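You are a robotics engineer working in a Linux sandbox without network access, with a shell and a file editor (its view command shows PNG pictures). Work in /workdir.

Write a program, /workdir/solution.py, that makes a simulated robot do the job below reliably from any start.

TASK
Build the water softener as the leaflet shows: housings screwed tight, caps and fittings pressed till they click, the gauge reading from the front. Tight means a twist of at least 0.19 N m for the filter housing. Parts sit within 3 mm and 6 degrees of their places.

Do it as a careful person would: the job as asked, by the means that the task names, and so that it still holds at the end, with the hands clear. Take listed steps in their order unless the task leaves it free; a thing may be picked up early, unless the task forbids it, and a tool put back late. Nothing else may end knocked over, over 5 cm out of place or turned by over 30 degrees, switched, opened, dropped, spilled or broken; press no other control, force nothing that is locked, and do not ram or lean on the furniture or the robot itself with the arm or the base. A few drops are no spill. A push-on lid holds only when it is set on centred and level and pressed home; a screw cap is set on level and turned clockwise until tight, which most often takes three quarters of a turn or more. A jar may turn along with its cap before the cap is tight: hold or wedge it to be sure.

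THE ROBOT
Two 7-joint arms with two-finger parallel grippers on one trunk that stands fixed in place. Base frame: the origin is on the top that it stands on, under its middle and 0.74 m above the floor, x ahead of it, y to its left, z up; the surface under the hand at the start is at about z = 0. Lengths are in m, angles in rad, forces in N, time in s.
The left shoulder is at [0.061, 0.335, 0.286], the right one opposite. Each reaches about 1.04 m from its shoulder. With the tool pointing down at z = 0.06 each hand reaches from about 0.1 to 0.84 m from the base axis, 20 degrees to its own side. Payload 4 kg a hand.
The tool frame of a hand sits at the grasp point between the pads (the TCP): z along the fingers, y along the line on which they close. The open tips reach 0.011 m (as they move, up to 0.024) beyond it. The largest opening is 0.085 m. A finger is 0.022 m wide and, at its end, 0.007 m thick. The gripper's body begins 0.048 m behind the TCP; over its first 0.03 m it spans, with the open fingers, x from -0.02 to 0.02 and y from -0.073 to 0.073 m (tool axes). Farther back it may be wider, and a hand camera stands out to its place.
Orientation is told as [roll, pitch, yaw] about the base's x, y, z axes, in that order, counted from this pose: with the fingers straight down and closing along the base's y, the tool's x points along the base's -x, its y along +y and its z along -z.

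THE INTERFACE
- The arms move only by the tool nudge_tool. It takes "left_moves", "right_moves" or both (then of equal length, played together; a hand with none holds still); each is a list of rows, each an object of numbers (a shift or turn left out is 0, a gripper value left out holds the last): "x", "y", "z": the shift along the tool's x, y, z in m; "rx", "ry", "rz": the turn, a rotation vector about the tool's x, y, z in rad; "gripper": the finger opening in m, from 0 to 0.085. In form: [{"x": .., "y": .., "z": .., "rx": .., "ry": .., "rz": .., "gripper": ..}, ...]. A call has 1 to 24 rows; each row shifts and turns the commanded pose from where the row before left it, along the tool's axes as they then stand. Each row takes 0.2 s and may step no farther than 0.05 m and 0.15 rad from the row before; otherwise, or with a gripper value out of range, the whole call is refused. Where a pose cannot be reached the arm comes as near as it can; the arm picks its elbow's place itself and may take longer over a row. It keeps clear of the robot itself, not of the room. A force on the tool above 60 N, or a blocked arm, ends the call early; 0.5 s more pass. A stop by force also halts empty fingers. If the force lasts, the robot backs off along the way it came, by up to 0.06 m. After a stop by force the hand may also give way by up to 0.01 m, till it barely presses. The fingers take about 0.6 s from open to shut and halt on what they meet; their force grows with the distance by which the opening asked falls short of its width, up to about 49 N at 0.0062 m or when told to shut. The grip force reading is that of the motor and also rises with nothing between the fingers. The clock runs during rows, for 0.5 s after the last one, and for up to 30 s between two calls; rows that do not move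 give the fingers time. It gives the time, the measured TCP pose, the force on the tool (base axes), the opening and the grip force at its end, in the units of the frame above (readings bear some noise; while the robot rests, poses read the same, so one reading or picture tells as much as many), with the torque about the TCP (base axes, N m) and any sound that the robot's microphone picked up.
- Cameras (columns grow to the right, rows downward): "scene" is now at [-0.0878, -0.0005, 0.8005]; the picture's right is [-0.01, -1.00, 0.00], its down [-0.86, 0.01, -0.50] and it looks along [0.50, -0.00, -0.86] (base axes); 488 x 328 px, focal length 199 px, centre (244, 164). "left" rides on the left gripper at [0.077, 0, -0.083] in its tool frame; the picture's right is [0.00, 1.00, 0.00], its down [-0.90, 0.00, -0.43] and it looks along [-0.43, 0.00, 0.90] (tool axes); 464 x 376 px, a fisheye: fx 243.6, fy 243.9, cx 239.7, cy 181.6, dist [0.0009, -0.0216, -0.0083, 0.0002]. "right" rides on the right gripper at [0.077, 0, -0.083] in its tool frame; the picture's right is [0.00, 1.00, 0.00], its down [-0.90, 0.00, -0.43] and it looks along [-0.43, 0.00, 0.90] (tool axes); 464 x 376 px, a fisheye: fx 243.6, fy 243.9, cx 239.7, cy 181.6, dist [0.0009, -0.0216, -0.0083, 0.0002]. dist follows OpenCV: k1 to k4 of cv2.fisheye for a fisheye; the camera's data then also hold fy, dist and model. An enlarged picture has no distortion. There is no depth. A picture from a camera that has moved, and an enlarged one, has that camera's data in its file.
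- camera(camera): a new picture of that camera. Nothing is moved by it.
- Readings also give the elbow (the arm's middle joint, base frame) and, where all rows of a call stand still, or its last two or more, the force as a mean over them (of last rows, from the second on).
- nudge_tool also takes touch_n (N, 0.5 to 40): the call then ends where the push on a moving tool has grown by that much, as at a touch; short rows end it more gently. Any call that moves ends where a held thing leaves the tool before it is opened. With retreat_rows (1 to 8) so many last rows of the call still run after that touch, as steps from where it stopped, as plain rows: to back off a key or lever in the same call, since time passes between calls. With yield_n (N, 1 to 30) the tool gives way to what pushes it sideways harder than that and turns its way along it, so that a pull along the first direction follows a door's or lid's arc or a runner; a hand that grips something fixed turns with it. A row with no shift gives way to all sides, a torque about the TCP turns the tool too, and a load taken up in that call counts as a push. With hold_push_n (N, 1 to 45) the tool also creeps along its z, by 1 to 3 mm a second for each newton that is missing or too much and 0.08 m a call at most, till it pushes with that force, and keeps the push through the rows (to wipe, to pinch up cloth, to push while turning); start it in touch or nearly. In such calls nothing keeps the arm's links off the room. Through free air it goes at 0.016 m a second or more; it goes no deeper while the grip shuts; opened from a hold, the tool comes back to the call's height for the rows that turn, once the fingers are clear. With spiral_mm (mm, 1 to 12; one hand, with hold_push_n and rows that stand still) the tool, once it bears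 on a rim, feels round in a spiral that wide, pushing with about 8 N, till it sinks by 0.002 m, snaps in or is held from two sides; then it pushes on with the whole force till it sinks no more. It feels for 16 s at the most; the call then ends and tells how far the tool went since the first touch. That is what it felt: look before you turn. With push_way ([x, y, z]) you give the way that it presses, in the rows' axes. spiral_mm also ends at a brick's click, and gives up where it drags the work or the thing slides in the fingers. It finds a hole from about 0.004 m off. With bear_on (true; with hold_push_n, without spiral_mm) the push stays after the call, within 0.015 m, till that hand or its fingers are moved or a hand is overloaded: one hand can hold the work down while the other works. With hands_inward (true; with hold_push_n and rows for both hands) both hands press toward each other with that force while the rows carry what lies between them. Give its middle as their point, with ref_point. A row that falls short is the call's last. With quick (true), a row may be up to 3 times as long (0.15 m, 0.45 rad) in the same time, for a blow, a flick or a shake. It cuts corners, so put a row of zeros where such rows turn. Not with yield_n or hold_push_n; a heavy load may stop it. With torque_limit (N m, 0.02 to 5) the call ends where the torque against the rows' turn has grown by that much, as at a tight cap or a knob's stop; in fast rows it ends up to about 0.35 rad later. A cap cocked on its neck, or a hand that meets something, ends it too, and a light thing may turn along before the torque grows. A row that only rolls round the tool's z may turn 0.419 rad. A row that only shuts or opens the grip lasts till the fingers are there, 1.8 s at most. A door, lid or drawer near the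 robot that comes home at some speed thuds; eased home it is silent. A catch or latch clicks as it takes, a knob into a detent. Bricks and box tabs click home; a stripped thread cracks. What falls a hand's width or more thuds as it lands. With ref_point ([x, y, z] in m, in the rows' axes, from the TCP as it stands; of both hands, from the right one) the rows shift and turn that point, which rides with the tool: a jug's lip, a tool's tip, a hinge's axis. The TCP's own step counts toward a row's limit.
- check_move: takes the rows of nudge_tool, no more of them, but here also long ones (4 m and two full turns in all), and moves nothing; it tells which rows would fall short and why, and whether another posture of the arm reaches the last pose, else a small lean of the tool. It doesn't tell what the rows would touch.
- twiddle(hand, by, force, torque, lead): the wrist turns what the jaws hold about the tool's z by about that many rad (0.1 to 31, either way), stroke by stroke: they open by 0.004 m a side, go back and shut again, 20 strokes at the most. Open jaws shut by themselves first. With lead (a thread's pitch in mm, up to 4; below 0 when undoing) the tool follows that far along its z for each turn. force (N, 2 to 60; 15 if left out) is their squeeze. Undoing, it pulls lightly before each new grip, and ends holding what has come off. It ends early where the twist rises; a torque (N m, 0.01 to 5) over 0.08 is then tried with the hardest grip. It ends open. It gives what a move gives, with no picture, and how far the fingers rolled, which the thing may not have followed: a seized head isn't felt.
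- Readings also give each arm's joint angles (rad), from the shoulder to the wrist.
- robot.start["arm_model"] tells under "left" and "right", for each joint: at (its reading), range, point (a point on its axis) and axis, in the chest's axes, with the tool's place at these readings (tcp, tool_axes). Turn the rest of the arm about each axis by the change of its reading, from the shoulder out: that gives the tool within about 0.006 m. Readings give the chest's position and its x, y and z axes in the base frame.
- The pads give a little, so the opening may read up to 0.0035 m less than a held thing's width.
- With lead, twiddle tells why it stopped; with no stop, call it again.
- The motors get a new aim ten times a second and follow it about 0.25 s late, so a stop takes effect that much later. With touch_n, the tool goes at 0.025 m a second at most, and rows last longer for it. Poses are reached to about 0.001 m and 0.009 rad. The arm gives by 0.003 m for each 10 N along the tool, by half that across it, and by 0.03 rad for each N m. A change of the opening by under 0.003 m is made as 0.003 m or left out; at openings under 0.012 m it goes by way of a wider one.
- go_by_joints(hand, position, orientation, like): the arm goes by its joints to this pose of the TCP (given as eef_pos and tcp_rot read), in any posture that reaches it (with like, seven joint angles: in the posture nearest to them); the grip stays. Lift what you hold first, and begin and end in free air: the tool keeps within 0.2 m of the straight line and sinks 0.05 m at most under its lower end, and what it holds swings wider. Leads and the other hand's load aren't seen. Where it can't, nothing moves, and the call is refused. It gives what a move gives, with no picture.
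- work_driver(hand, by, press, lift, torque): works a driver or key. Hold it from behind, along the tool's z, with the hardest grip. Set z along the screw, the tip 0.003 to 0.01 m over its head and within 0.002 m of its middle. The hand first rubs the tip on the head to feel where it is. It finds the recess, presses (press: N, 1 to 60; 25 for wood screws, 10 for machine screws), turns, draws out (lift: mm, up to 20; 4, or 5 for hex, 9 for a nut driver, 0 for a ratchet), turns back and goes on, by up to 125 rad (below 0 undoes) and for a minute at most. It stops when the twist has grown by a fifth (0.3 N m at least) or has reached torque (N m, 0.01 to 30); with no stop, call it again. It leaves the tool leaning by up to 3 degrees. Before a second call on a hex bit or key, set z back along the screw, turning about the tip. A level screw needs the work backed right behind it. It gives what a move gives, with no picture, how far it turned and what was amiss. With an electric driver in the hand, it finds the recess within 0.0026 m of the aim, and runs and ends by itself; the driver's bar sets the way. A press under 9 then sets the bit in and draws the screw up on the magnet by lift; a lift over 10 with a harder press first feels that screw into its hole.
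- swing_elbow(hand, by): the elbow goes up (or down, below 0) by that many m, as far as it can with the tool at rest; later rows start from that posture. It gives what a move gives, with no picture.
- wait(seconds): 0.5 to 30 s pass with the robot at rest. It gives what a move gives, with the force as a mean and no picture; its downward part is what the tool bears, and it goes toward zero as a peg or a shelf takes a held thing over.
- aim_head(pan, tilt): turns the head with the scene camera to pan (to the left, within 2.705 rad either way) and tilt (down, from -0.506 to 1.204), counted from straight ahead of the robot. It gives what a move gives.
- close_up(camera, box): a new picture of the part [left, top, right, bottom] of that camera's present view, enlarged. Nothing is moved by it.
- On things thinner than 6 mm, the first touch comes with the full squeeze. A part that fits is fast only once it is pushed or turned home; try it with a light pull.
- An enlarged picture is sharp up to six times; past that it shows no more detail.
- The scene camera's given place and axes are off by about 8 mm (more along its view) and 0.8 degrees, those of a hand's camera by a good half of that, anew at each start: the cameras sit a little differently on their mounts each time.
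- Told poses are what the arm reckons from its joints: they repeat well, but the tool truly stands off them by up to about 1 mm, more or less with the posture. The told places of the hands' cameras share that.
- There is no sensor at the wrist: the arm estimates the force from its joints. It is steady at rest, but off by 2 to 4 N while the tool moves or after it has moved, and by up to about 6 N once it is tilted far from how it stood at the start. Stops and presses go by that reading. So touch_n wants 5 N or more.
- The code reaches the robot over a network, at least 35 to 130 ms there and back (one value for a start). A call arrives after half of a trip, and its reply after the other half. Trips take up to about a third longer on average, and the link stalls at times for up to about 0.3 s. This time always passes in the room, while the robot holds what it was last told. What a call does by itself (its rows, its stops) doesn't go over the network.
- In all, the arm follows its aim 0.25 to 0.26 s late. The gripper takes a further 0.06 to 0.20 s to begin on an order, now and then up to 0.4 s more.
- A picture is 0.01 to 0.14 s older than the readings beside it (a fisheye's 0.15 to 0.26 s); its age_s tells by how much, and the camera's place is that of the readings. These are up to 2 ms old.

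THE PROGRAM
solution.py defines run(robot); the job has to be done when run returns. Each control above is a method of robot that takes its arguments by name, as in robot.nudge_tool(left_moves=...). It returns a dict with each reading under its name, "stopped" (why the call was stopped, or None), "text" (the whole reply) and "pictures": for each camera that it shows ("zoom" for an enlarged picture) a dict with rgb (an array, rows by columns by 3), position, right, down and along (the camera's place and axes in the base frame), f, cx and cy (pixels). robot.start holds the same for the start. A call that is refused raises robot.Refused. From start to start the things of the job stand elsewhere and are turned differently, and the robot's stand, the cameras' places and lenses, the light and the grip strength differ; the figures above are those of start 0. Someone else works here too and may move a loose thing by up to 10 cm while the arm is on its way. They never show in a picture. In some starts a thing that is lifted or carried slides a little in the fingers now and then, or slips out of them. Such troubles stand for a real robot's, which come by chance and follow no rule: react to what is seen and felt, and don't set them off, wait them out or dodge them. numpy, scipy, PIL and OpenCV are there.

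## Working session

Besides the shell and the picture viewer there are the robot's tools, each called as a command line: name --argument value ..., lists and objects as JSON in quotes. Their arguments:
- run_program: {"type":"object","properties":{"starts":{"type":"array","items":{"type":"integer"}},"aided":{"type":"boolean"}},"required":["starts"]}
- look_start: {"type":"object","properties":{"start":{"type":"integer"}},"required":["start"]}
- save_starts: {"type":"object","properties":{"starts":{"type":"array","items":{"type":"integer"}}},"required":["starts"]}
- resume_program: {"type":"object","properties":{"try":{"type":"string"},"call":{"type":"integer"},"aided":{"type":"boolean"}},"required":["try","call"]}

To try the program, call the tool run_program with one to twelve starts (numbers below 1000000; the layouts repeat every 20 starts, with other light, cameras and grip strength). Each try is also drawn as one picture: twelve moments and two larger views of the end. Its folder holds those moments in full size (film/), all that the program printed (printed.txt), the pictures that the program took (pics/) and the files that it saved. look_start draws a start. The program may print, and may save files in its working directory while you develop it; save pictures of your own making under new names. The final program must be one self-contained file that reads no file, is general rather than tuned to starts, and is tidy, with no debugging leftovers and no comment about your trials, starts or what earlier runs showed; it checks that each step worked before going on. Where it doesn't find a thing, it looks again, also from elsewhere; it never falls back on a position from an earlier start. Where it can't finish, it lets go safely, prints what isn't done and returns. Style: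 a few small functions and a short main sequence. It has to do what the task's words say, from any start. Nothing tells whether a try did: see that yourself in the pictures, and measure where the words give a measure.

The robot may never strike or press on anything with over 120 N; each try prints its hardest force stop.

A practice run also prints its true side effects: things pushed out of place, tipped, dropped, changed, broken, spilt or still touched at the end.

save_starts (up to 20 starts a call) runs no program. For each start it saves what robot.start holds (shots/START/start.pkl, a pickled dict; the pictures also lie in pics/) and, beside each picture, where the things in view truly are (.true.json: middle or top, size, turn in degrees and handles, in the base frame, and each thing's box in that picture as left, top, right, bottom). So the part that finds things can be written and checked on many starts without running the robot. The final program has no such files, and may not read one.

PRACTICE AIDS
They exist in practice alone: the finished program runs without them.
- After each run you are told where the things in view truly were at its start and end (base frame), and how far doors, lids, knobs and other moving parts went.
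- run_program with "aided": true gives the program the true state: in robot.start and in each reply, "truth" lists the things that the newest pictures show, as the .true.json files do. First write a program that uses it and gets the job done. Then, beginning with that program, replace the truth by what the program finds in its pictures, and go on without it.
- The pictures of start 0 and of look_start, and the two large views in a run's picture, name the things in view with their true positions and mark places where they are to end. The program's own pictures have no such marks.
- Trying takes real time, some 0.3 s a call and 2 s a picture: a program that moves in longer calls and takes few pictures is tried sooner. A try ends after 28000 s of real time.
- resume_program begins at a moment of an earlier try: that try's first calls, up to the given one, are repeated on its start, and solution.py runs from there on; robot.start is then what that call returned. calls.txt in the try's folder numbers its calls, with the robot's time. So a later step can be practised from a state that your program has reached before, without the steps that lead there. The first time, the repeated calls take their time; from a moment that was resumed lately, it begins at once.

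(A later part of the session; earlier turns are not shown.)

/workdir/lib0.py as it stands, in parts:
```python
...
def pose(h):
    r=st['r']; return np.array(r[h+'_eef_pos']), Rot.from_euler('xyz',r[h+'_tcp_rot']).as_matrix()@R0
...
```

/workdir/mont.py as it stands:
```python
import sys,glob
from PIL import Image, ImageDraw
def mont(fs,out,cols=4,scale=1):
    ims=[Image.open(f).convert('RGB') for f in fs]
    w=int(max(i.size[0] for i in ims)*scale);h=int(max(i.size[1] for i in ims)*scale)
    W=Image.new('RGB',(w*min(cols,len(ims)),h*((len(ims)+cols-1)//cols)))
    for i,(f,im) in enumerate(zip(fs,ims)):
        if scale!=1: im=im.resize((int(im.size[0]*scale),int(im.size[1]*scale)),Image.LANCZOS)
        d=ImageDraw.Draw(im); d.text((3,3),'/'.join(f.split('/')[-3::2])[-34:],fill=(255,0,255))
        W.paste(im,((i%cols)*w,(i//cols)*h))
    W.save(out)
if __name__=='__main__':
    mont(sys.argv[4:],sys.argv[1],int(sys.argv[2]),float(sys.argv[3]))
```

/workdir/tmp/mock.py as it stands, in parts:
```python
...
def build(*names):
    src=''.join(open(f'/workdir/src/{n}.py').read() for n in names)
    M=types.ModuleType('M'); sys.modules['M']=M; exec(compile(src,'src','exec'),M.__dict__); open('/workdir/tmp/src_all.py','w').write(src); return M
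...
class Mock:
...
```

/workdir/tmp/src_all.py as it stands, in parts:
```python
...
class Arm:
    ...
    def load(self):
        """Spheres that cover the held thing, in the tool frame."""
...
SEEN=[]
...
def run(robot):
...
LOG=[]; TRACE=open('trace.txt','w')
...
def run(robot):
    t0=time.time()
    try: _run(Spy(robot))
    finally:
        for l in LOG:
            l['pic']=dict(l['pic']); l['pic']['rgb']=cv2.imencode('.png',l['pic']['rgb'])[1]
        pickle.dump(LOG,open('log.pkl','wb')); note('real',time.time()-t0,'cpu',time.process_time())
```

View /workdir/start0/pics/000_scene.png

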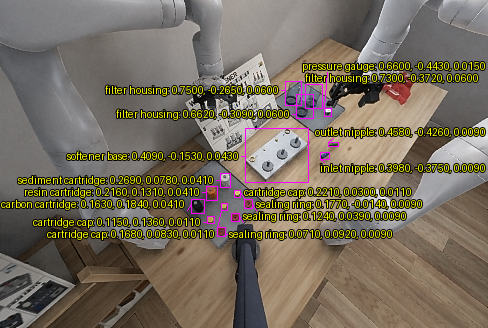

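```bash
cd /workdir && ls runs | tail -30 && ls runs/017_start4 runs/017_start4/pics | head -70 && cat runs/017_start4/trace.txt | cut -c1-220 | head -60
```

```text
002_start1
003_start1
004_start1
005_start1
006_start1
007_start1
008_start1
009_start1
010_start1
011_start1
012_start1
013_start1
014_start15
015_start0
015_start12
015_start3
015_start7
016_start12
016_start3
017_start0
017_start12
017_start15
017_start18
017_start3
017_start4
017_start6
017_start7
runs/017_start4:
calls.txt
film
film.png
log.pkl
pics
printed.txt
solution.py
trace.txt

runs/017_start4/pics:
000_left.json
000_left.png
000_right.json
000_right.png
000_scene.json
000_scene.png
001_zoom.json
001_zoom.png
002_zoom.json
002_zoom.png
003_zoom.json
003_zoom.png
004_zoom.json
004_zoom.png
005_zoom.json
005_zoom.png
006_zoom.json
006_zoom.png
012_right.json
012_right.png
016_right.json
016_right.png
020_right.json
020_right.png
025_left.json
025_left.png
029_left.json
029_left.png
033_left.json
033_left.png
038_left.json
038_left.png
039_zoom.json
039_zoom.png
045_left.json
045_left.png
046_zoom.json
046_zoom.png
052_left.json
052_left.png
053_zoom.json
053_zoom.png
059_left.json
059_left.png
060_zoom.json
060_zoom.png
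065_left.json
065_left.png
066_zoom.json
066_zoom.png
072_right.json
072_right.png
073_zoom.json
073_zoom.png
080_right.json
080_right.png
081_zoom.json
081_zoom.png
087_right.json
1   picture 0 snap scene [66, 50, 188, 172]
2   picture 1 snap scene [183, 50, 305, 172]
3   picture 2 snap scene [300, 50, 422, 172]
4   picture 3 snap scene [66, 160, 188, 282]
5   picture 4 snap scene [183, 160, 305, 282]
6   picture 5 snap scene [300, 160, 422, 282]
7 1.6 R slide<withdraw  [0.4662, -0.379, 0.3002] [0.0, -0.002, 0.002] F [0.3, -0.6, -0.1] Mz -0.14 w 0.0851 0.0   
8 2.4 L slide<withdraw  [0.452, 0.0851, 0.3] [0.0, -0.002, 0.0] F [-0.1, -0.9, -1.3] Mz -0.13 w 0.0851 0.1   
9 6.8 R swing<travel {'like': [0.57, 0.26, -0.0, 2.02, 0.0, 0.87, -2.4], 'got': [0.59, 0.26, 0.04, 2.02, -0.01, 0.87, -2.39]} [0.3521, -0.1431, 0.1798] [0.0, 0.0, 1.305] F [0.5, -1.0, 0.9] Mz -0.09 w 0.0851 0.1   
10 8.0 R slide  [0.3521, -0.1432, 0.1797] [0.001, 0.0, 1.303] F [0.6, -1.0, 0.9] Mz -0.08 w 0.0851 0.0   
11   picture 6 snap right 
calib right (np.float64(0.00037416573867740487), 0.006079742948659291) [ 0.593  0.257  0.037  2.018 -0.014  0.867 -2.388]
12 13.5 R swing<travel {'like': [0.57, 0.26, -0.0, 2.02, 0.0, 0.87, -0.83], 'got': [0.54, 0.26, -0.04, 2.02, 0.01, 0.87, -0.84]} [0.3519, -0.1432, 0.1797] [0.0, -0.002, 2.878] F [0.6, -0.2, 0.6] Mz -0.12 w 0.0851 0.0   
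13 14.7 R slide  [0.3519, -0.1431, 0.1798] [0.0, 0.0, 2.878] F [0.8, -0.2, 0.7] Mz -0.12 w 0.0851 0.1   
14   picture 7 snap right 
calib right (np.float64(0.00024494897427832483), 0.0017932657906434407) [ 0.536  0.258 -0.037  2.016  0.012  0.869 -0.843]
15 20.3 R swing<travel {'like': [0.57, 0.26, -0.0, 2.02, -0.0, 0.87, 0.74], 'got': [0.55, 0.26, -0.02, 2.01, 0.01, 0.87, 0.74]} [0.3523, -0.143, 0.1797] [0.0, -0.002, -1.829] F [0.6, -0.7, 0.3] Mz -0.1 w 0.0851 0.0   
16 21.6 R slide  [0.3523, -0.143, 0.1797] [-0.002, -0.002, -1.831] F [0.7, -0.5, 0.3] Mz -0.1 w 0.0851 0.0   
17   picture 8 snap right 
calib right (np.float64(0.0004242640687119407), 0.0032465241684616784) [ 0.546  0.26  -0.024  2.014  0.009  0.869  0.737]
18 24.6 R swing<travel<make_room {'like': [-0.26, 0.42, -0.0, 1.34, -0.0, 1.38, 0.26], 'got': [-0.26, 0.42, 0.0, 1.34, 0.0, 1.38, 0.26]} [0.5239, -0.4547, 0.3005] [0.0, -0.002, 3.141] F [1.0, 0.7, 1.1] Mz -0.14 w 0.0851 
19 27.3 L swing<travel {'like': [1.02, 0.68, 0.0, 1.28, -0.0, 1.17, 2.65], 'got': [0.99, 0.69, -0.05, 1.28, 0.03, 1.18, 2.62]} [0.3519, -0.143, 0.1799] [0.0, 0.003, -0.522] F [2.2, 1.4, -0.7] Mz 0.07 w 0.0851 0.0   
20 28.5 L slide  [0.3519, -0.143, 0.1799] [-0.002, 0.002, -0.52] F [2.0, 1.5, -0.9] Mz 0.06 w 0.0851 0.1   
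21   picture 9 snap left 
calib left (np.float64(0.00014142135623729392), 0.004578817635793532) [ 0.986  0.688 -0.051  1.283  0.031  1.173  2.625]
22 33.9 L swing<travel {'like': [1.02, 0.68, 0.0, 1.28, -0.0, 1.17, 1.08], 'got': [1.04, 0.68, 0.05, 1.29, -0.04, 1.17, 1.11]} [0.3521, -0.1427, 0.1803] [-0.002, 0.003, 1.044] F [-0.1, 0.0, -2.7] Mz 0.05 w 0.0851 0.2   
23 35.1 L slide  [0.3521, -0.1426, 0.1802] [-0.002, 0.003, 1.044] F [0.0, 0.0, -2.7] Mz 0.05 w 0.0851 0.0   
24   picture 10 snap left 
calib left (np.float64(0.000458257569495582), 0.004817170774565286) [ 1.04   0.681  0.049  1.292 -0.037  1.166  1.11 ]
25 40.6 L swing<travel {'like': [1.02, 0.68, 0.0, 1.28, 0.0, 1.17, -0.49], 'got': [1.01, 0.69, -0.0, 1.28, 0.0, 1.18, -0.49]} [0.3516, -0.1432, 0.1801] [-0.002, -0.002, 2.614] F [0.7, -0.8, -1.2] Mz -0.06 w 0.0851 0.1   
26 41.9 L slide  [0.3517, -0.1432, 0.1801] [-0.002, -0.002, 2.614] F [0.8, -0.8, -1.2] Mz -0.06 w 0.0851 0.0   
27   picture 11 snap left 
calib left (np.float64(0.0003741657386773752), 0.004895612827373071) [ 1.014  0.686 -0.003  1.281  0.003  1.176 -0.492]
28 45.0 L swing<travel {'like': [1.24, 0.45, 0.0, 2.08, 0.0, 0.61, -1.24], 'got': [1.24, 0.45, 0.0, 2.08, -0.01, 0.61, -1.23]} [0.1769, -0.0141, 0.0986] [0.002, 0.0, 3.14] F [1.6, -1.4, 0.3] Mz -0.12 w 0.0851 0.1   
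29 46.2 L grip  [0.177, -0.0143, 0.0988] [0.002, 0.0, 3.14] F [1.6, -1.4, 0.3] Mz -0.11 w 0.0462 0.1   
30 47.3 L slide  [0.177, -0.0143, 0.0988] [0.002, 0.0, 3.14] F [1.7, -1.4, 0.3] Mz -0.12 w 0.0462 0.1   
31   picture 12 snap left 
32   picture 13 snap left [195, 130, 284, 219]
33   check reaches every row is in reach
sealing ring left True [0.0004 0.0026] [ 1.243  0.447  0.005  2.08  -0.007  0.611 -1.23 ]
34 49.5 L swing<travel {'like': [1.08, 0.4, 0.0, 2.15, 0.0, 0.59, -1.6], 'got': [1.07, 0.4, 0.0, 2.15, -0.0, 0.59, -1.6]} [0.2208, 0.03, 0.1017] [0.002, -0.002, -2.614] F [-0.5, -1.3, -1.6] Mz -0.09 w 0.0462 0.1   
35 50.6 L grip  [0.2208, 0.0299, 0.1017] [0.002, 0.0, -2.616] F [-0.5, -1.2, -1.6] Mz -0.1 w 0.0385 0.1   
36 51.6 L slide  [0.2208, 0.03, 0.1017] [0.002, 0.0, -2.616] F [-0.5, -1.3, -1.6] Mz -0.1 w 0.0385 0.0   
37   picture 14 snap left 
38   picture 15 snap left [192, 127, 286, 221]
39   check reaches every row is in reach
cartridge cap left True [0.0002 0.0028] [ 1.075  0.403  0.     2.149 -0.002  0.586 -1.599]
40 55.0 L swing<travel {'like': [0.88, 0.3, 0.0, 2.14, 0.0, 0.7, -0.88], 'got': [0.84, 0.3, -0.04, 2.14, 0.02, 0.7, -0.9]} [0.2689, 0.0786, 0.1372] [0.002, 0.002, -3.138] F [0.9, -2.0, -1.8] Mz -0.11 w 0.0385 0.0   
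41 56.0 L grip  [0.2689, 0.0785, 0.1371] [0.002, 0.004, -3.138] F [0.9, -1.9, -1.9] Mz -0.1 w 0.0492 0.1   
42 57.0 L slide  [0.2689, 0.0785, 0.1371] [0.002, 0.004, -3.138] F [1.0, -1.8, -1.8] Mz -0.12 w 0.0492 0.0   
43   picture 16 snap left 
44   picture 17 snap left [164, 95, 317, 248]
45   check reaches every row is in reach
sediment cartridge left True [0.0006 0.0057] [ 0.84   0.302 -0.044  2.143  0.023  0.695 -0.902]
46 60.6 L swing<travel {'like': [0.89, 0.26, 0.0, 2.22, -0.02, 0.81, -0.09], 'got': [0.84, 0.26, -0.06, 2.22, 0.0, 0.81, -0.11]} [0.2182, 0.1295, 0.1385] [-0.005, -0.15, 2.358] F [1.3, 1.3, -0.8] Mz 0.01 w 0.0492 0.1   
47 61.4 L grip  [0.2182, 0.1295, 0.1383] [-0.005, -0.15, 2.36] F [1.3, 1.4, -0.8] Mz 0.0 w 0.0492 0.0   
48 62.5 L slide  [0.2182, 0.1295, 0.1384] [-0.005, -0.15, 2.36] F [1.3, 1.4, -0.8] Mz -0.01 w 0.0492 0.0   
49   picture 18 snap left 
50   picture 19 snap left [165, 79, 318, 232]
51   check reaches every row is in reach
```

```bash
cd /workdir && python mont.py tmp/a.png 3 1 runs/017_start4/pics/00[1-6]_zoom.png && python mont.py tmp/b.png 3 1 runs/017_start4/pics/0{12,16,20}_right.png runs/017_start4/pics/0{25,29,33}_left.png && python -c "
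from PIL import Image
print(Image.open('tmp/a.png').size)"; cat runs/017_start4/pics/001_zoom.json; cat runs/017_start4/pics/039_zoom.json
```

```text
(1464, 656)
{"position": [-0.0912, -0.0323, 0.8046], "right": [-0.4251, -0.9051, 0.0], "down": [-0.7565, 0.3553, -0.549], "along": [0.4969, -0.2334, -0.8358], "f": 536.2, "cx": 558.6, "cy": 306.5, "age_s": 0.047}{"position": [0.2545, -0.0139, 0.1829], "right": [-0.0013, -1.0, 0.0014], "down": [-0.9027, 0.0018, 0.4302], "along": [-0.4302, -0.0007, -0.9027], "f": 1236.4, "cx": 233.2, "cy": 269.3, "age_s": 0.239}
```

View /workdir/tmp/a.png

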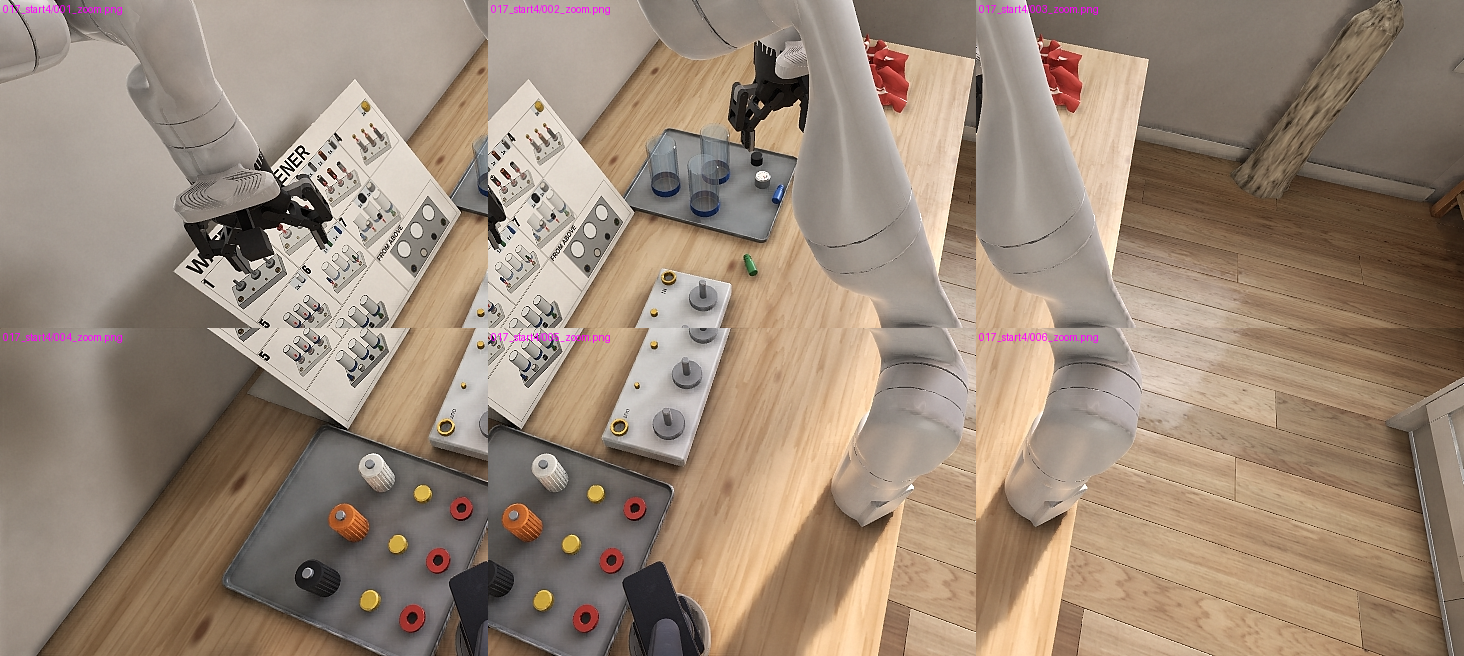

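View /workdir/tmp/b.png

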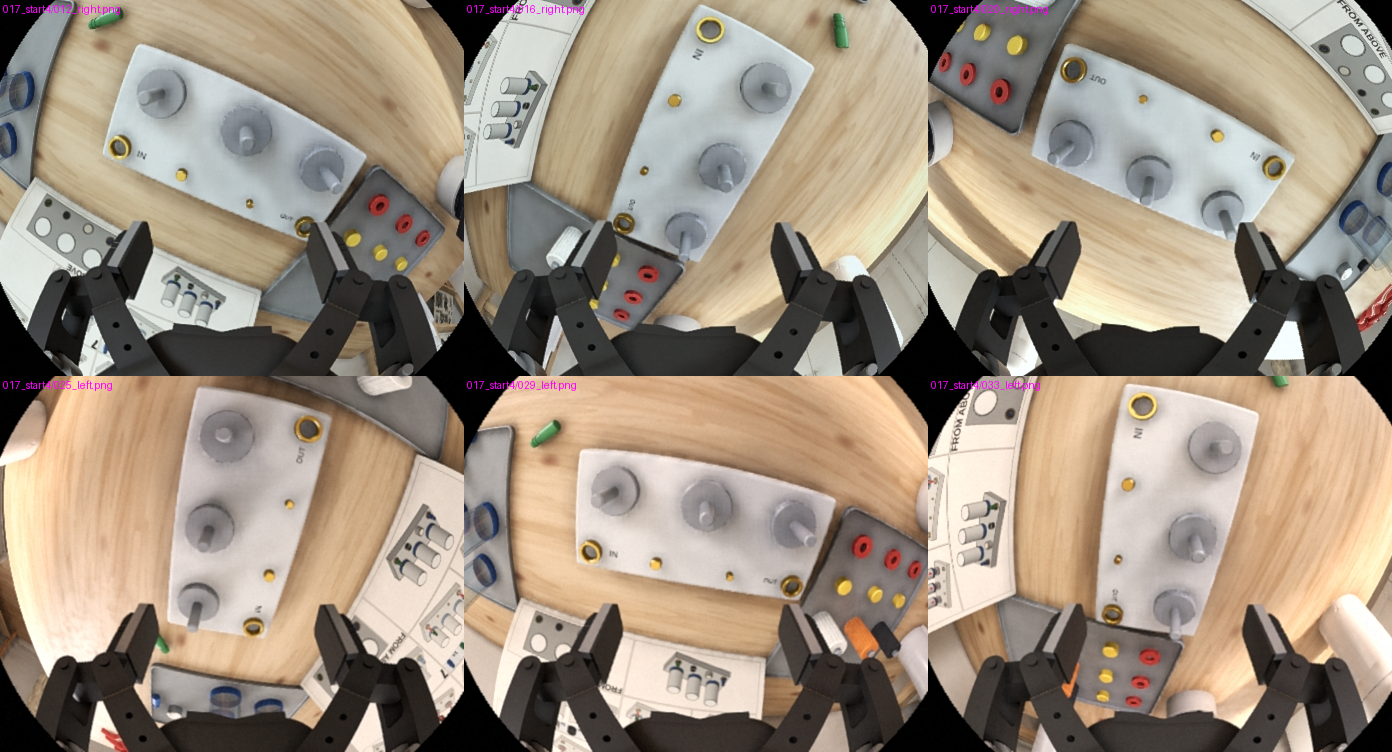

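```bash
cd /workdir && python - <<'E'
import pickle,json
L=pickle.load(open('runs/017_start4/log.pkl','rb'))
for l in L[-3:]:
    print(l['tag'],l['box'],{k:v for k,v in l['pic'].items() if k!='rgb'})
for t in L[-2]['truth']: print(t)
E
python mont.py tmp/a.png 5 0.7 $(ls runs/017_start4/pics/*zoom.png | tail -10) $(ls runs/017_start18/pics/*zoom.png | tail -10)
```

```text
zoom inlet nipple [179, 130, 302, 253] {'position': array([ 0.6191, -0.4994,  0.204 ]), 'right': array([-6.920e-01, -7.219e-01,  5.000e-04]), 'down': array([-0.7119,  0.6825,  0.166 ]), 'along': array([-0.1202,  0.1145, -0.9861]), 'f': 871.7, 'cx': 228.7, 'cy': 193.1, 'age_s': 0.208}
wide outlet nipple None {'position': array([ 0.5252, -0.3496,  0.1805]), 'right': array([-0.1415, -0.9899, -0.0031]), 'down': array([-0.8956,  0.1268,  0.4265]), 'along': array([-0.4218,  0.0631, -0.9045]), 'f': 243.6, 'cx': 239.7, 'cy': 181.6, 'fy': 243.9, 'dist': array([ 0.0009, -0.0216, -0.0083,  0.0002]), 'model': 'fisheye', 'age_s': 0.192}
zoom outlet nipple [179, 110, 302, 233] {'position': array([ 0.5252, -0.3496,  0.1805]), 'right': array([-0.1416, -0.9899, -0.0031]), 'down': array([-0.8956,  0.1268,  0.4265]), 'along': array([-0.4218,  0.0631, -0.9045]), 'f': 871.7, 'cx': 228.7, 'cy': 271.4, 'age_s': 0.189}
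{'name': 'softener base', 'centre': [0.352, -0.143, 0.043], 'size': [0.276, 0.132, 0.086], 'yaw': 139.0, 'tilt': 0, 'foot_top_z': [0.0, 0.086]}
{'name': 'sealing ring', 'centre': [0.177, -0.014, 0.009], 'size': [0.032, 0.032, 0.009], 'yaw': -45.0, 'tilt': 0, 'foot_top_z': [0.004, 0.013]}
{'name': 'sediment cartridge', 'centre': [0.269, 0.078, 0.041], 'size': [0.035, 0.035, 0.073], 'yaw': -45.0, 'tilt': 0, 'foot_top_z': [0.004, 0.077]}
{'name': 'sealing ring', 'centre': [0.124, 0.039, 0.009], 'size': [0.032, 0.032, 0.009], 'yaw': -45.0, 'tilt': 0, 'foot_top_z': [0.004, 0.013]}
{'name': 'resin cartridge', 'centre': [0.216, 0.131, 0.041], 'size': [0.035, 0.035, 0.073], 'yaw': -45.0, 'tilt': 0, 'foot_top_z': [0.004, 0.077]}
{'name': 'sealing ring', 'centre': [0.071, 0.092, 0.009], 'size': [0.032, 0.032, 0.009], 'yaw': -45.0, 'tilt': 0, 'foot_top_z': [0.004, 0.013]}
{'name': 'carbon cartridge', 'centre': [0.163, 0.184, 0.041], 'size': [0.035, 0.035, 0.073], 'yaw': -45.0, 'tilt': 0, 'foot_top_z': [0.004, 0.077]}
{'name': 'cartridge cap', 'centre': [0.221, 0.03, 0.011], 'size': [0.024, 0.024, 0.014], 'yaw': -45.0, 'tilt': 0, 'foot_top_z': [0.004, 0.018]}
{'name': 'filter housing', 'centre': [0.628, -0.326, 0.06], 'size': [0.058, 0.058, 0.111], 'yaw': -44.0, 'tilt': 0, 'foot_top_z': [0.004, 0.115]}
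{'name': 'cartridge cap', 'centre': [0.168, 0.083, 0.011], 'size': [0.024, 0.024, 0.014], 'yaw': -45.0, 'tilt': 0, 'foot_top_z': [0.004, 0.018]}
{'name': 'filter housing', 'centre': [0.701, -0.383, 0.06], 'size': [0.058, 0.058, 0.111], 'yaw': -44.0, 'tilt': 0, 'foot_top_z': [0.004, 0.115]}
{'name': 'cartridge cap', 'centre': [0.115, 0.136, 0.011], 'size': [0.024, 0.024, 0.014], 'yaw': -45.0, 'tilt': 0, 'foot_top_z': [0.004, 0.018]}
{'name': 'filter housing', 'centre': [0.712, -0.276, 0.06], 'size': [0.058, 0.058, 0.111], 'yaw': -44.0, 'tilt': 0, 'foot_top_z': [0.004, 0.115]}
{'name': 'inlet nipple', 'centre': [0.589, -0.472, 0.013], 'size': [0.017, 0.017, 0.043], 'yaw': -44.0, 'tilt': 90, 'foot_top_z': [0.004, 0.021]}
{'name': 'outlet nipple', 'centre': [0.453, -0.34, 0.009], 'size': [0.017, 0.017, 0.043], 'yaw': -8.0, 'tilt': 90, 'foot_top_z': [0.0, 0.017]}
{'name': 'pressure gauge', 'centre': [0.637, -0.46, 0.015], 'size': [0.032, 0.032, 0.022], 'yaw': -44.0, 'tilt': 0, 'foot_top_z': [0.004, 0.026]}
```

View /workdir/tmp/a.png

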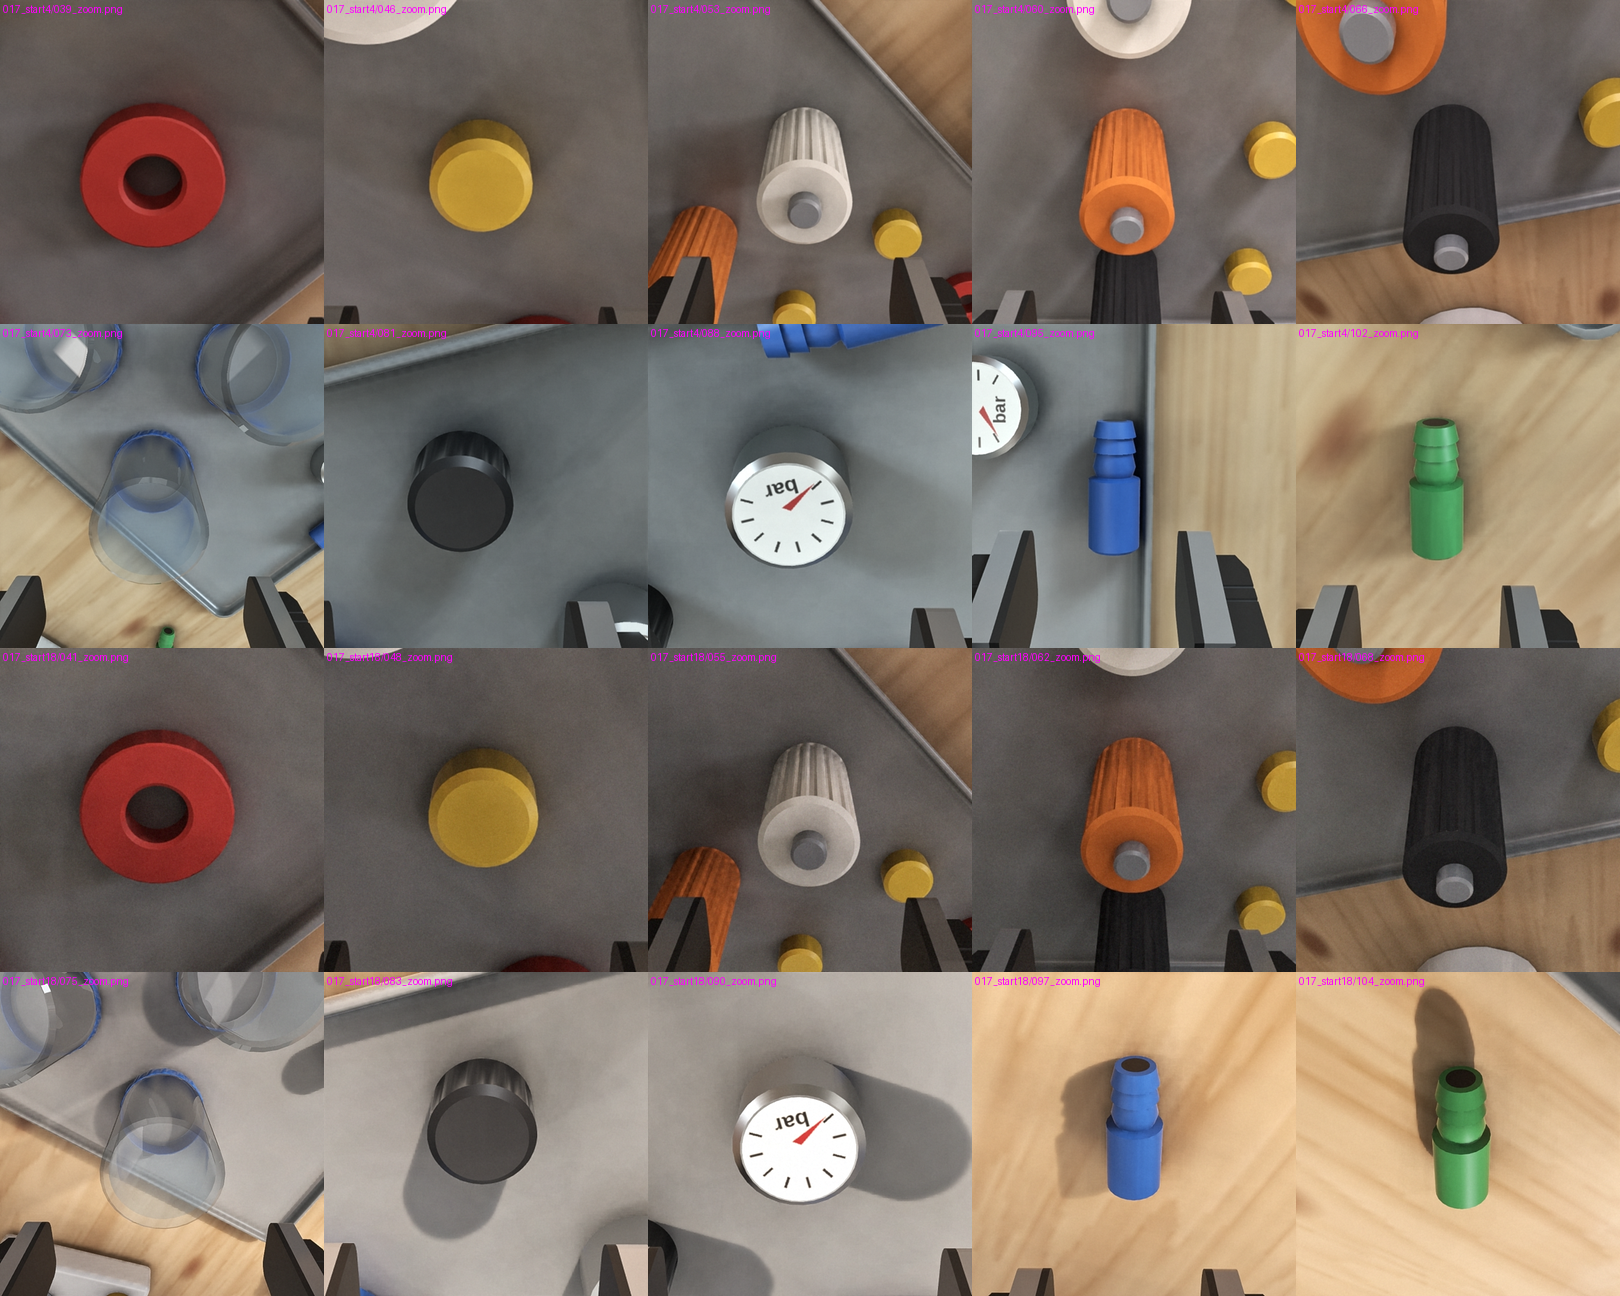

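```bash
cd /workdir/tmp && cat offline.py; cat > dbg1.py <<'E'
from mock import *
M=build('a_head','b_arm','c_plan','x_survey','z_dev')
class R(Mock):
    def check(s,h,qs):
        s.worst=dict(leaf=1,wall=1,arm=1); Mock.check(s,h,qs)
        if s.worst['arm']<0.02:
            f=sys._getframe(2); who=[]
            while f: who.append(f.f_code.co_name); f=f.f_back
            print(round(s.t),h,s.worst,who[2:5],qs[0],qs[-1],s.arms[h].pose[:3,3],s.arms['left' if h=='right' else 'right'].pose[:3,3])
for i in (2,6,8,12):
    print(i); r=R(M,i); M.LOG.clear(); M.SEEN.clear(); M.run(r)
E
python dbg1.py
```

```text
import sys,json,pickle,time,numpy as np
src=''.join(open(f'/workdir/src/{n}.py').read() for n in ('a_head','b_arm','c_plan'))
import types
M=types.ModuleType('M'); sys.modules['M']=M; exec(src,M.__dict__); globals().update({k:v for k,v in M.__dict__.items() if not k.startswith('__')})
np.set_printoptions(precision=3,suppress=True,linewidth=170)
KINDS={k.name:k for k,_ in STEPS}
class R: pass
def world(i,rng):
    r=R(); r.start=pickle.load(open(f'/workdir/shots/{i}/start.pkl','rb'))
    T={}
    for c in ('scene','left','right'):
        t=json.load(open(f'/workdir/shots/{i}/pics/000_{c}.true.json')); t=t if isinstance(t,list) else t['things']
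        for x in t: T[(x['name'],tuple(x['centre']))]=x
    tb=Table()
    for x in T.values():
        if 'base' in x['name']: tb.base=frame([*x['centre'][:2],0],turn('z',np.radians(x['yaw'])))
        elif x['name'] in KINDS:
            k=KINDS[x['name']]
            if x['tilt']>45: p=frame(x['centre'],turn('z',rng.uniform(0,6.28))@turn('y',np.pi/2))@frame((0,0,-k.height/2))
            else: p=frame([*x['centre'][:2],x['foot_top_z'][0]],turn('z',np.radians(x['yaw'])))
            tb.things.append(Thing(k,p))
    if not any(t.kind is KNOB for t in tb.things):
        g=[t for t in tb.things if t.kind is GAUGE][0]; tb.things.append(Thing(KNOB,g.pose@frame((0.058,0.03,0))))
    return r,tb
if __name__=='__main__':
  rng=np.random.default_rng(int(sys.argv[1]))
  for i in range(20):
    r,tb=world(i,rng); arms=[Arm(r,'left'),Arm(r,'right')]; out=[]; t0=time.time(); trav=0
    for kind,seat in STEPS:
        for attempt in range(4):
            cand=[t for t in tb.things if t.kind is kind and not t.seated]
            if not cand: out.append('missing'); break
            th=cand[0]
            S=tb.base@frame(seat)@spin([0.0] if kind is GAUGE else HEADINGS)
            p=plan_move(arms,tb,th,S,kind.entry+0.03,[]) if th.upright else None; mode=''
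            if not p and not th.upright:
                G=(frame(np.array(tb.spots))[:,None]@spin(HEADINGS[::2])).reshape(-1,4,4); p=plan_move(arms,tb,th,G,0.05,[]); mode='^'
            if not p:
                rel=frame((-th.middle[0],-th.middle[1],-th.floor))@th.pose
                G=(frame(np.array(tb.spots))[:,None]@spin(HEADINGS[::2])).reshape(-1,4,4)@rel; p=plan_move(arms,tb,th,G,0.05,[]); mode='>'
            if not p: out.append('FAIL'+kind.name); break
            a=p.arm; q1=a.solve(raised(th.pose@p.grasp,HOVER)[None])[0][0]; q2=a.solve(raised(p.goal@p.grasp,kind.entry+0.03)[None])[0][0]
            trav+=abs(q1-a.joints).max()+abs(q2-q1).max(); a.joints=q2
            if arms[0] is not a: arms.reverse()
            out.append(f"{a.side[0].upper()}{mode}{np.arccos(-p.grasp[2,2]):.1f}/{p.cost:.0f}")
            tb.spots.append(np.r_[th.middle[:2],th.floor]); th.pose=p.goal
            if not mode: th.seated=True; break
    print(i,' '.join(out),f'travel {trav:.0f} cpu {time.time()-t0:.0f}')
2
6
8
94 left {'leaf': 0.183, 'wall': 0.262, 'arm': -0.022} ['swing', 'travel', 'run'] [ 1.5626  0.3127  0.      1.8498 -0.0023  0.9041  0.4647] [ 1.2594  1.1243  0.      0.6288  0.0544  1.248  -0.3652] [ 0.0628 -0.0835  0.2023] [ 0.3208 -0.3999  0.3   ]
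95 left {'leaf': 0.19, 'wall': 0.262, 'arm': -0.022} ['nudge', 'grip', 'run'] [ 1.2594  1.1243  0.      0.6288  0.0544  1.248  -0.3652] [ 1.2594  1.1243  0.      0.6288  0.0544  1.248  -0.3652] [ 0.2995 -0.362   0.1045] [ 0.3208 -0.3999  0.3   ]
96 left {'leaf': 0.19, 'wall': 0.262, 'arm': -0.022} ['nudge', 'slide', 'run'] [ 1.2594  1.1243  0.      0.6288  0.0544  1.248  -0.3652] [ 1.2594  1.1243  0.      0.6288  0.0544  1.248  -0.3652] [ 0.2995 -0.362   0.1045] [ 0.3208 -0.3999  0.3   ]
105 right {'leaf': 0.253, 'wall': 0.217, 'arm': -0.078} ['swing', 'travel', 'make_room'] [-0.2618 -0.0699  0.      1.9511 -0.0001  1.2605 -0.7855] [ 2.618  -0.0699  0.      1.9511 -0.0001  1.2604 -1.5709] [ 0.3208 -0.3999  0.3   ] [ 0.2995 -0.362   0.1045]
12
100 right {'leaf': 0.095, 'wall': 0.05, 'arm': -0.084} ['swing', 'travel', 'make_room'] [0.2618 0.1422 0.     1.7282 0.     1.2712 0.7854] [ 2.618  -0.0698  0.      1.9509  0.      1.2604  0.5236] [ 0.4077 -0.2368  0.3   ] [ 0.269  -0.243   0.1782]
```

```bash
cd /workdir && grep -il "twiddle" runs/*/solution.py; grep -h -i "twid\|rolled" runs/00[6-9]*/printed.txt runs/01[0-4]*/printed.txt | cut -c1-600 | head -20; cat lib0.py | head -80
```

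```text
runs/007_start1/solution.py
runs/009_start1/solution.py
runs/016_start12/solution.py
runs/016_start3/solution.py
runs/017_start0/solution.py
runs/017_start12/solution.py
runs/017_start15/solution.py
runs/017_start18/solution.py
runs/017_start3/solution.py
runs/017_start4/solution.py
runs/017_start6/solution.py
runs/017_start7/solution.py
twiddle 109.3 [0.3731, 0.2397, 0.1443] [0.002, -0.002, -2.84] F [-1.7, 1.1, -0.7] M [-0.3, -0.43, 0.11] w 0.0715 0.0 |  {'fingers rolled': 6.283, 'strokes': 3}
twiddle 149.5 [0.3728, 0.2395, 0.141] [0.0, -0.012, -2.763] F [-1.0, 1.3, 0.3] M [-0.33, -0.42, 0.16] w 0.0715 0.1 | the twist at the wrist rose to the torque asked for {'fingers rolled': 5.62, 'strokes': 5}
fingers rolled: 5.62
import numpy as np, pickle, cv2
from scipy.spatial.transform import Rotation as Rot
R0=np.diag([-1.,1,-1])
st={}
def pose(h):
    r=st['r']; return np.array(r[h+'_eef_pos']), Rot.from_euler('xyz',r[h+'_tcp_rot']).as_matrix()@R0
def go(h,p,rpy,grip=None,**kw):
    robot=st['robot']
    p0,Ra=pose(h); Rb=Rot.from_euler('xyz',rpy).as_matrix()@R0
    rv=Rot.from_matrix(Ra.T@Rb).as_rotvec(); d=np.array(p)-p0
    n=int(max(np.linalg.norm(d)/0.04,np.linalg.norm(rv)/0.14))+1
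    rows=[];R=Ra
    for i in range(n):
        s=R.T@d/n; rows.append(dict(x=s[0],y=s[1],z=s[2],rx=rv[0]/n,ry=rv[1]/n,rz=rv[2]/n)); R=R@Rot.from_rotvec(rv/n).as_matrix()
    if grip is not None: rows[0]['gripper']=grip
    st['r']=r=robot.nudge_tool(**{h+'_moves':rows},**kw); print(r['time'],r[h+'_eef_pos'],r[h+'_tcp_rot'],r['stopped'])
    return r
def project(c,P):
    d=np.asarray(P,float)-c['position']; x,y,z=d@c['right'],d@c['down'],d@c['along']
    if c.get('model')=='fisheye':
        r=np.hypot(x,y); t=np.arctan2(r,z); k=c['dist']; td=t*(1+k[0]*t**2+k[1]*t**4+k[2]*t**6+k[3]*t**8)
        return np.array([c['cx']+c['f']*x/r*td, c['cy']+c['fy']*y/r*td])
    return np.array([c['cx']+c['f']*x/z,c['cy']+c['f']*y/z])
def zoom(h,c,P,half):
    u,v=project(c,P); H,W=c['rgb'].shape[:2]
    box=[int(max(0,u-half)),int(max(0,v-half)),int(min(W,u+half)),int(min(H,v+half))]
    try: return st['robot'].close_up(camera=h,box=box)
    except Exception as e: print(e,box)
SKIP=('left_','right_','chest','head','time','truth','pictures','text','stopped','left joints','right joints')
def show(h,r,tag=''):
    st['r']=r
    print(tag,r['time'],r[h+'_eef_pos'],r[h+'_tcp_rot'],'F',r[h+'_ft_force'],'M',r[h+'_moment'],'w',r[h+'_gripper_width'],r[h+'_grip_force'],'|',(r['stopped'] or '').replace('the force on the tool changed by as much as was asked; the commanded pose now lies on the row\'s line, as far along as the tool got','TOUCH'),{k:v for k,v in r.items() if not k.startswith(SKIP)})
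    return r
def nud(h,rows,tag='',**kw):
    return show(h,st['robot'].nudge_tool(**{h+'_moves':rows},**kw),tag)
def wait(h,s=0.6): return show(h,st['robot'].wait(seconds=s),'wait')
def fine(h,p,rpy):
    go(h,p,rpy); st['r']=st['robot'].wait(seconds=0.8); go(h,p,rpy); wait(h)
def truth(h,pat):
    r=st['robot'].camera(camera=h)
    for t in r['truth'] if isinstance(r['truth'],list) else r['truth']['things']:
        if pat in t['name']: print('   TRUE',t['name'],t['centre'],t['yaw'],t['tilt'],t['foot_top_z'])
    return r['pictures'][h]
def cur(h):
    p,R=pose(h); return frame(p,R)
def gj(h,T):
    A=Arm(st['robot'].start,h); q,room=A.solve(T[None])
    rpy=Rot.from_matrix(T[:3,:3]@R0).as_euler('xyz')
    r=st['robot'].go_by_joints(hand=h,position=T[:3,3].tolist(),orientation=rpy.tolist(),like=q[0].tolist())
    show(h,r,'gj'); print('     want',T[:3,3].round(4),rpy.round(3),q[0].round(2),'got',r[h+'_joint angles']); return r
def line(h,T,step=0.04,grip=None,**kw):
    C=cur(h); rv=Rot.from_matrix(C[:3,:3].T@T[:3,:3]).as_rotvec(); d=T[:3,3]-C[:3,3]
    n=int(max(np.linalg.norm(d)/step,np.linalg.norm(rv)/0.14))+1
    rows=[];R=C[:3,:3]
    for i in range(n):
        s=R.T@d/n; rows.append(dict(x=s[0],y=s[1],z=s[2],rx=rv[0]/n,ry=rv[1]/n,rz=rv[2]/n)); R=R@Rot.from_rotvec(rv/n).as_matrix()
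    if grip is not None: rows[0]['gripper']=grip
    r=nud(h,rows,'line',**kw); print('     miss',((cur(h)[:3,3]-T[:3,3])*1000).round(1),r[h+'_joint angles']); return r
def up(T,dz): return frame([0,0,dz])@T
def down(h,d,step,**kw):
    s=cur(h)[:3,:3].T@[0,0,-d]; n=int(np.ceil(abs(d)/step-1e-6))
    return nud(h,[dict(x=s[0]/n,y=s[1]/n,z=s[2]/n)]*n,'down',**kw)
def grasp(foot,heading,lean,low,width,e=None):
    t=tip(width); a=abs(lean)
    if e is None: e=np.clip(0.0015/max(np.tan(a),1e-6),0.003,0.011)
    R=tool([0,0,0],0,lean)[:3,:3]; sg=1 if lean<0 else -1
    corner=R@[sg*0.011,0,t]
    return frame(foot,turn('z',heading))@frame(np.array([-sg*e,0,low])-corner,R)
def best(h,f,hs=np.arange(0,6.28,0.1)):
    Ts=np.array([f(x) for x in hs]); q,room=Arm(st['robot'].start,h).solve(Ts)
    cost=np.abs(q-st['r'][h+'_joint angles']).max(1)+10*np.maximum(0,0.3-room[:,6])+100*(room.min(1)<0.06)
    return Ts[cost.argmin()]
_old=truth
def truth(h,pat):
    r=st['robot'].camera(camera=h); p=cur(h)[:3,3]
    ts=[t for t in (r['truth'] if isinstance(r['truth'],list) else r['truth']['things']) if pat in t['name']]
    for t in sorted(ts,key=lambda t:np.linalg.norm(p[:2]-t['centre'][:2]))[:1 if pat else 99]: print('   TRUE',t['name'],t['centre'],t['yaw'],t['tilt'],t['foot_top_z'])
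    return r['pictures'][h]
def lying_grasp(centre,axis_yaw,lean,low,width,half,depth=0.007):
    """part frame (z = axis toward the top, horizontal), tool lean in the part frame"""
```

```bash
cd /workdir && python - <<'E'
import pickle,glob
for f in sorted(glob.glob('runs/*/log.pkl')):
    L=pickle.load(open(f,'rb')); print(f,len(L),[l.get('tag','')[:9] for l in L if not l.get('tag','').startswith(('tile','wide'))])
E
python mont.py tmp/a.png 5 0.66 $(for i in $(seq 0 19); do echo shots/$i/pics/000_scene.png; done)
```

```text
runs/015_start0/log.pkl 6 []
runs/015_start12/log.pkl 9 ['calib', 'calib', 'calib']
runs/015_start3/log.pkl 22 ['calib', 'calib', 'calib', 'calib', 'calib', 'calib', 'zoom seal', 'zoom cart', 'zoom sedi', 'zoom resi', 'zoom carb']
runs/015_start7/log.pkl 6 []
runs/016_start12/log.pkl 9 ['calib', 'calib', 'calib']
runs/016_start3/log.pkl 22 ['calib', 'calib', 'calib', 'calib', 'calib', 'calib', 'zoom seal', 'zoom cart', 'zoom sedi', 'zoom resi', 'zoom carb']
runs/017_start0/log.pkl 6 []
runs/017_start12/log.pkl 22 ['calib', 'calib', 'calib', 'calib', 'calib', 'calib', 'zoom seal', 'zoom cart', 'zoom sedi', 'zoom resi', 'zoom carb']
runs/017_start15/log.pkl 22 ['calib', 'calib', 'calib', 'calib', 'calib', 'calib', 'zoom seal', 'zoom cart', 'zoom sedi', 'zoom resi', 'zoom carb']
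runs/017_start18/log.pkl 32 ['calib', 'calib', 'calib', 'calib', 'calib', 'calib', 'zoom seal', 'zoom cart', 'zoom sedi', 'zoom resi', 'zoom carb', 'zoom filt', 'zoom blen', 'zoom pres', 'zoom inle', 'zoom outl']
runs/017_start3/log.pkl 22 ['calib', 'calib', 'calib', 'calib', 'calib', 'calib', 'zoom seal', 'zoom cart', 'zoom sedi', 'zoom resi', 'zoom carb']
runs/017_start4/log.pkl 32 ['calib', 'calib', 'calib', 'calib', 'calib', 'calib', 'zoom seal', 'zoom cart', 'zoom sedi', 'zoom resi', 'zoom carb', 'zoom filt', 'zoom blen', 'zoom pres', 'zoom inle', 'zoom outl']
runs/017_start6/log.pkl 22 ['calib', 'calib', 'calib', 'calib', 'calib', 'calib', 'zoom seal', 'zoom cart', 'zoom sedi', 'zoom resi', 'zoom carb']
runs/017_start7/log.pkl 6 []
```

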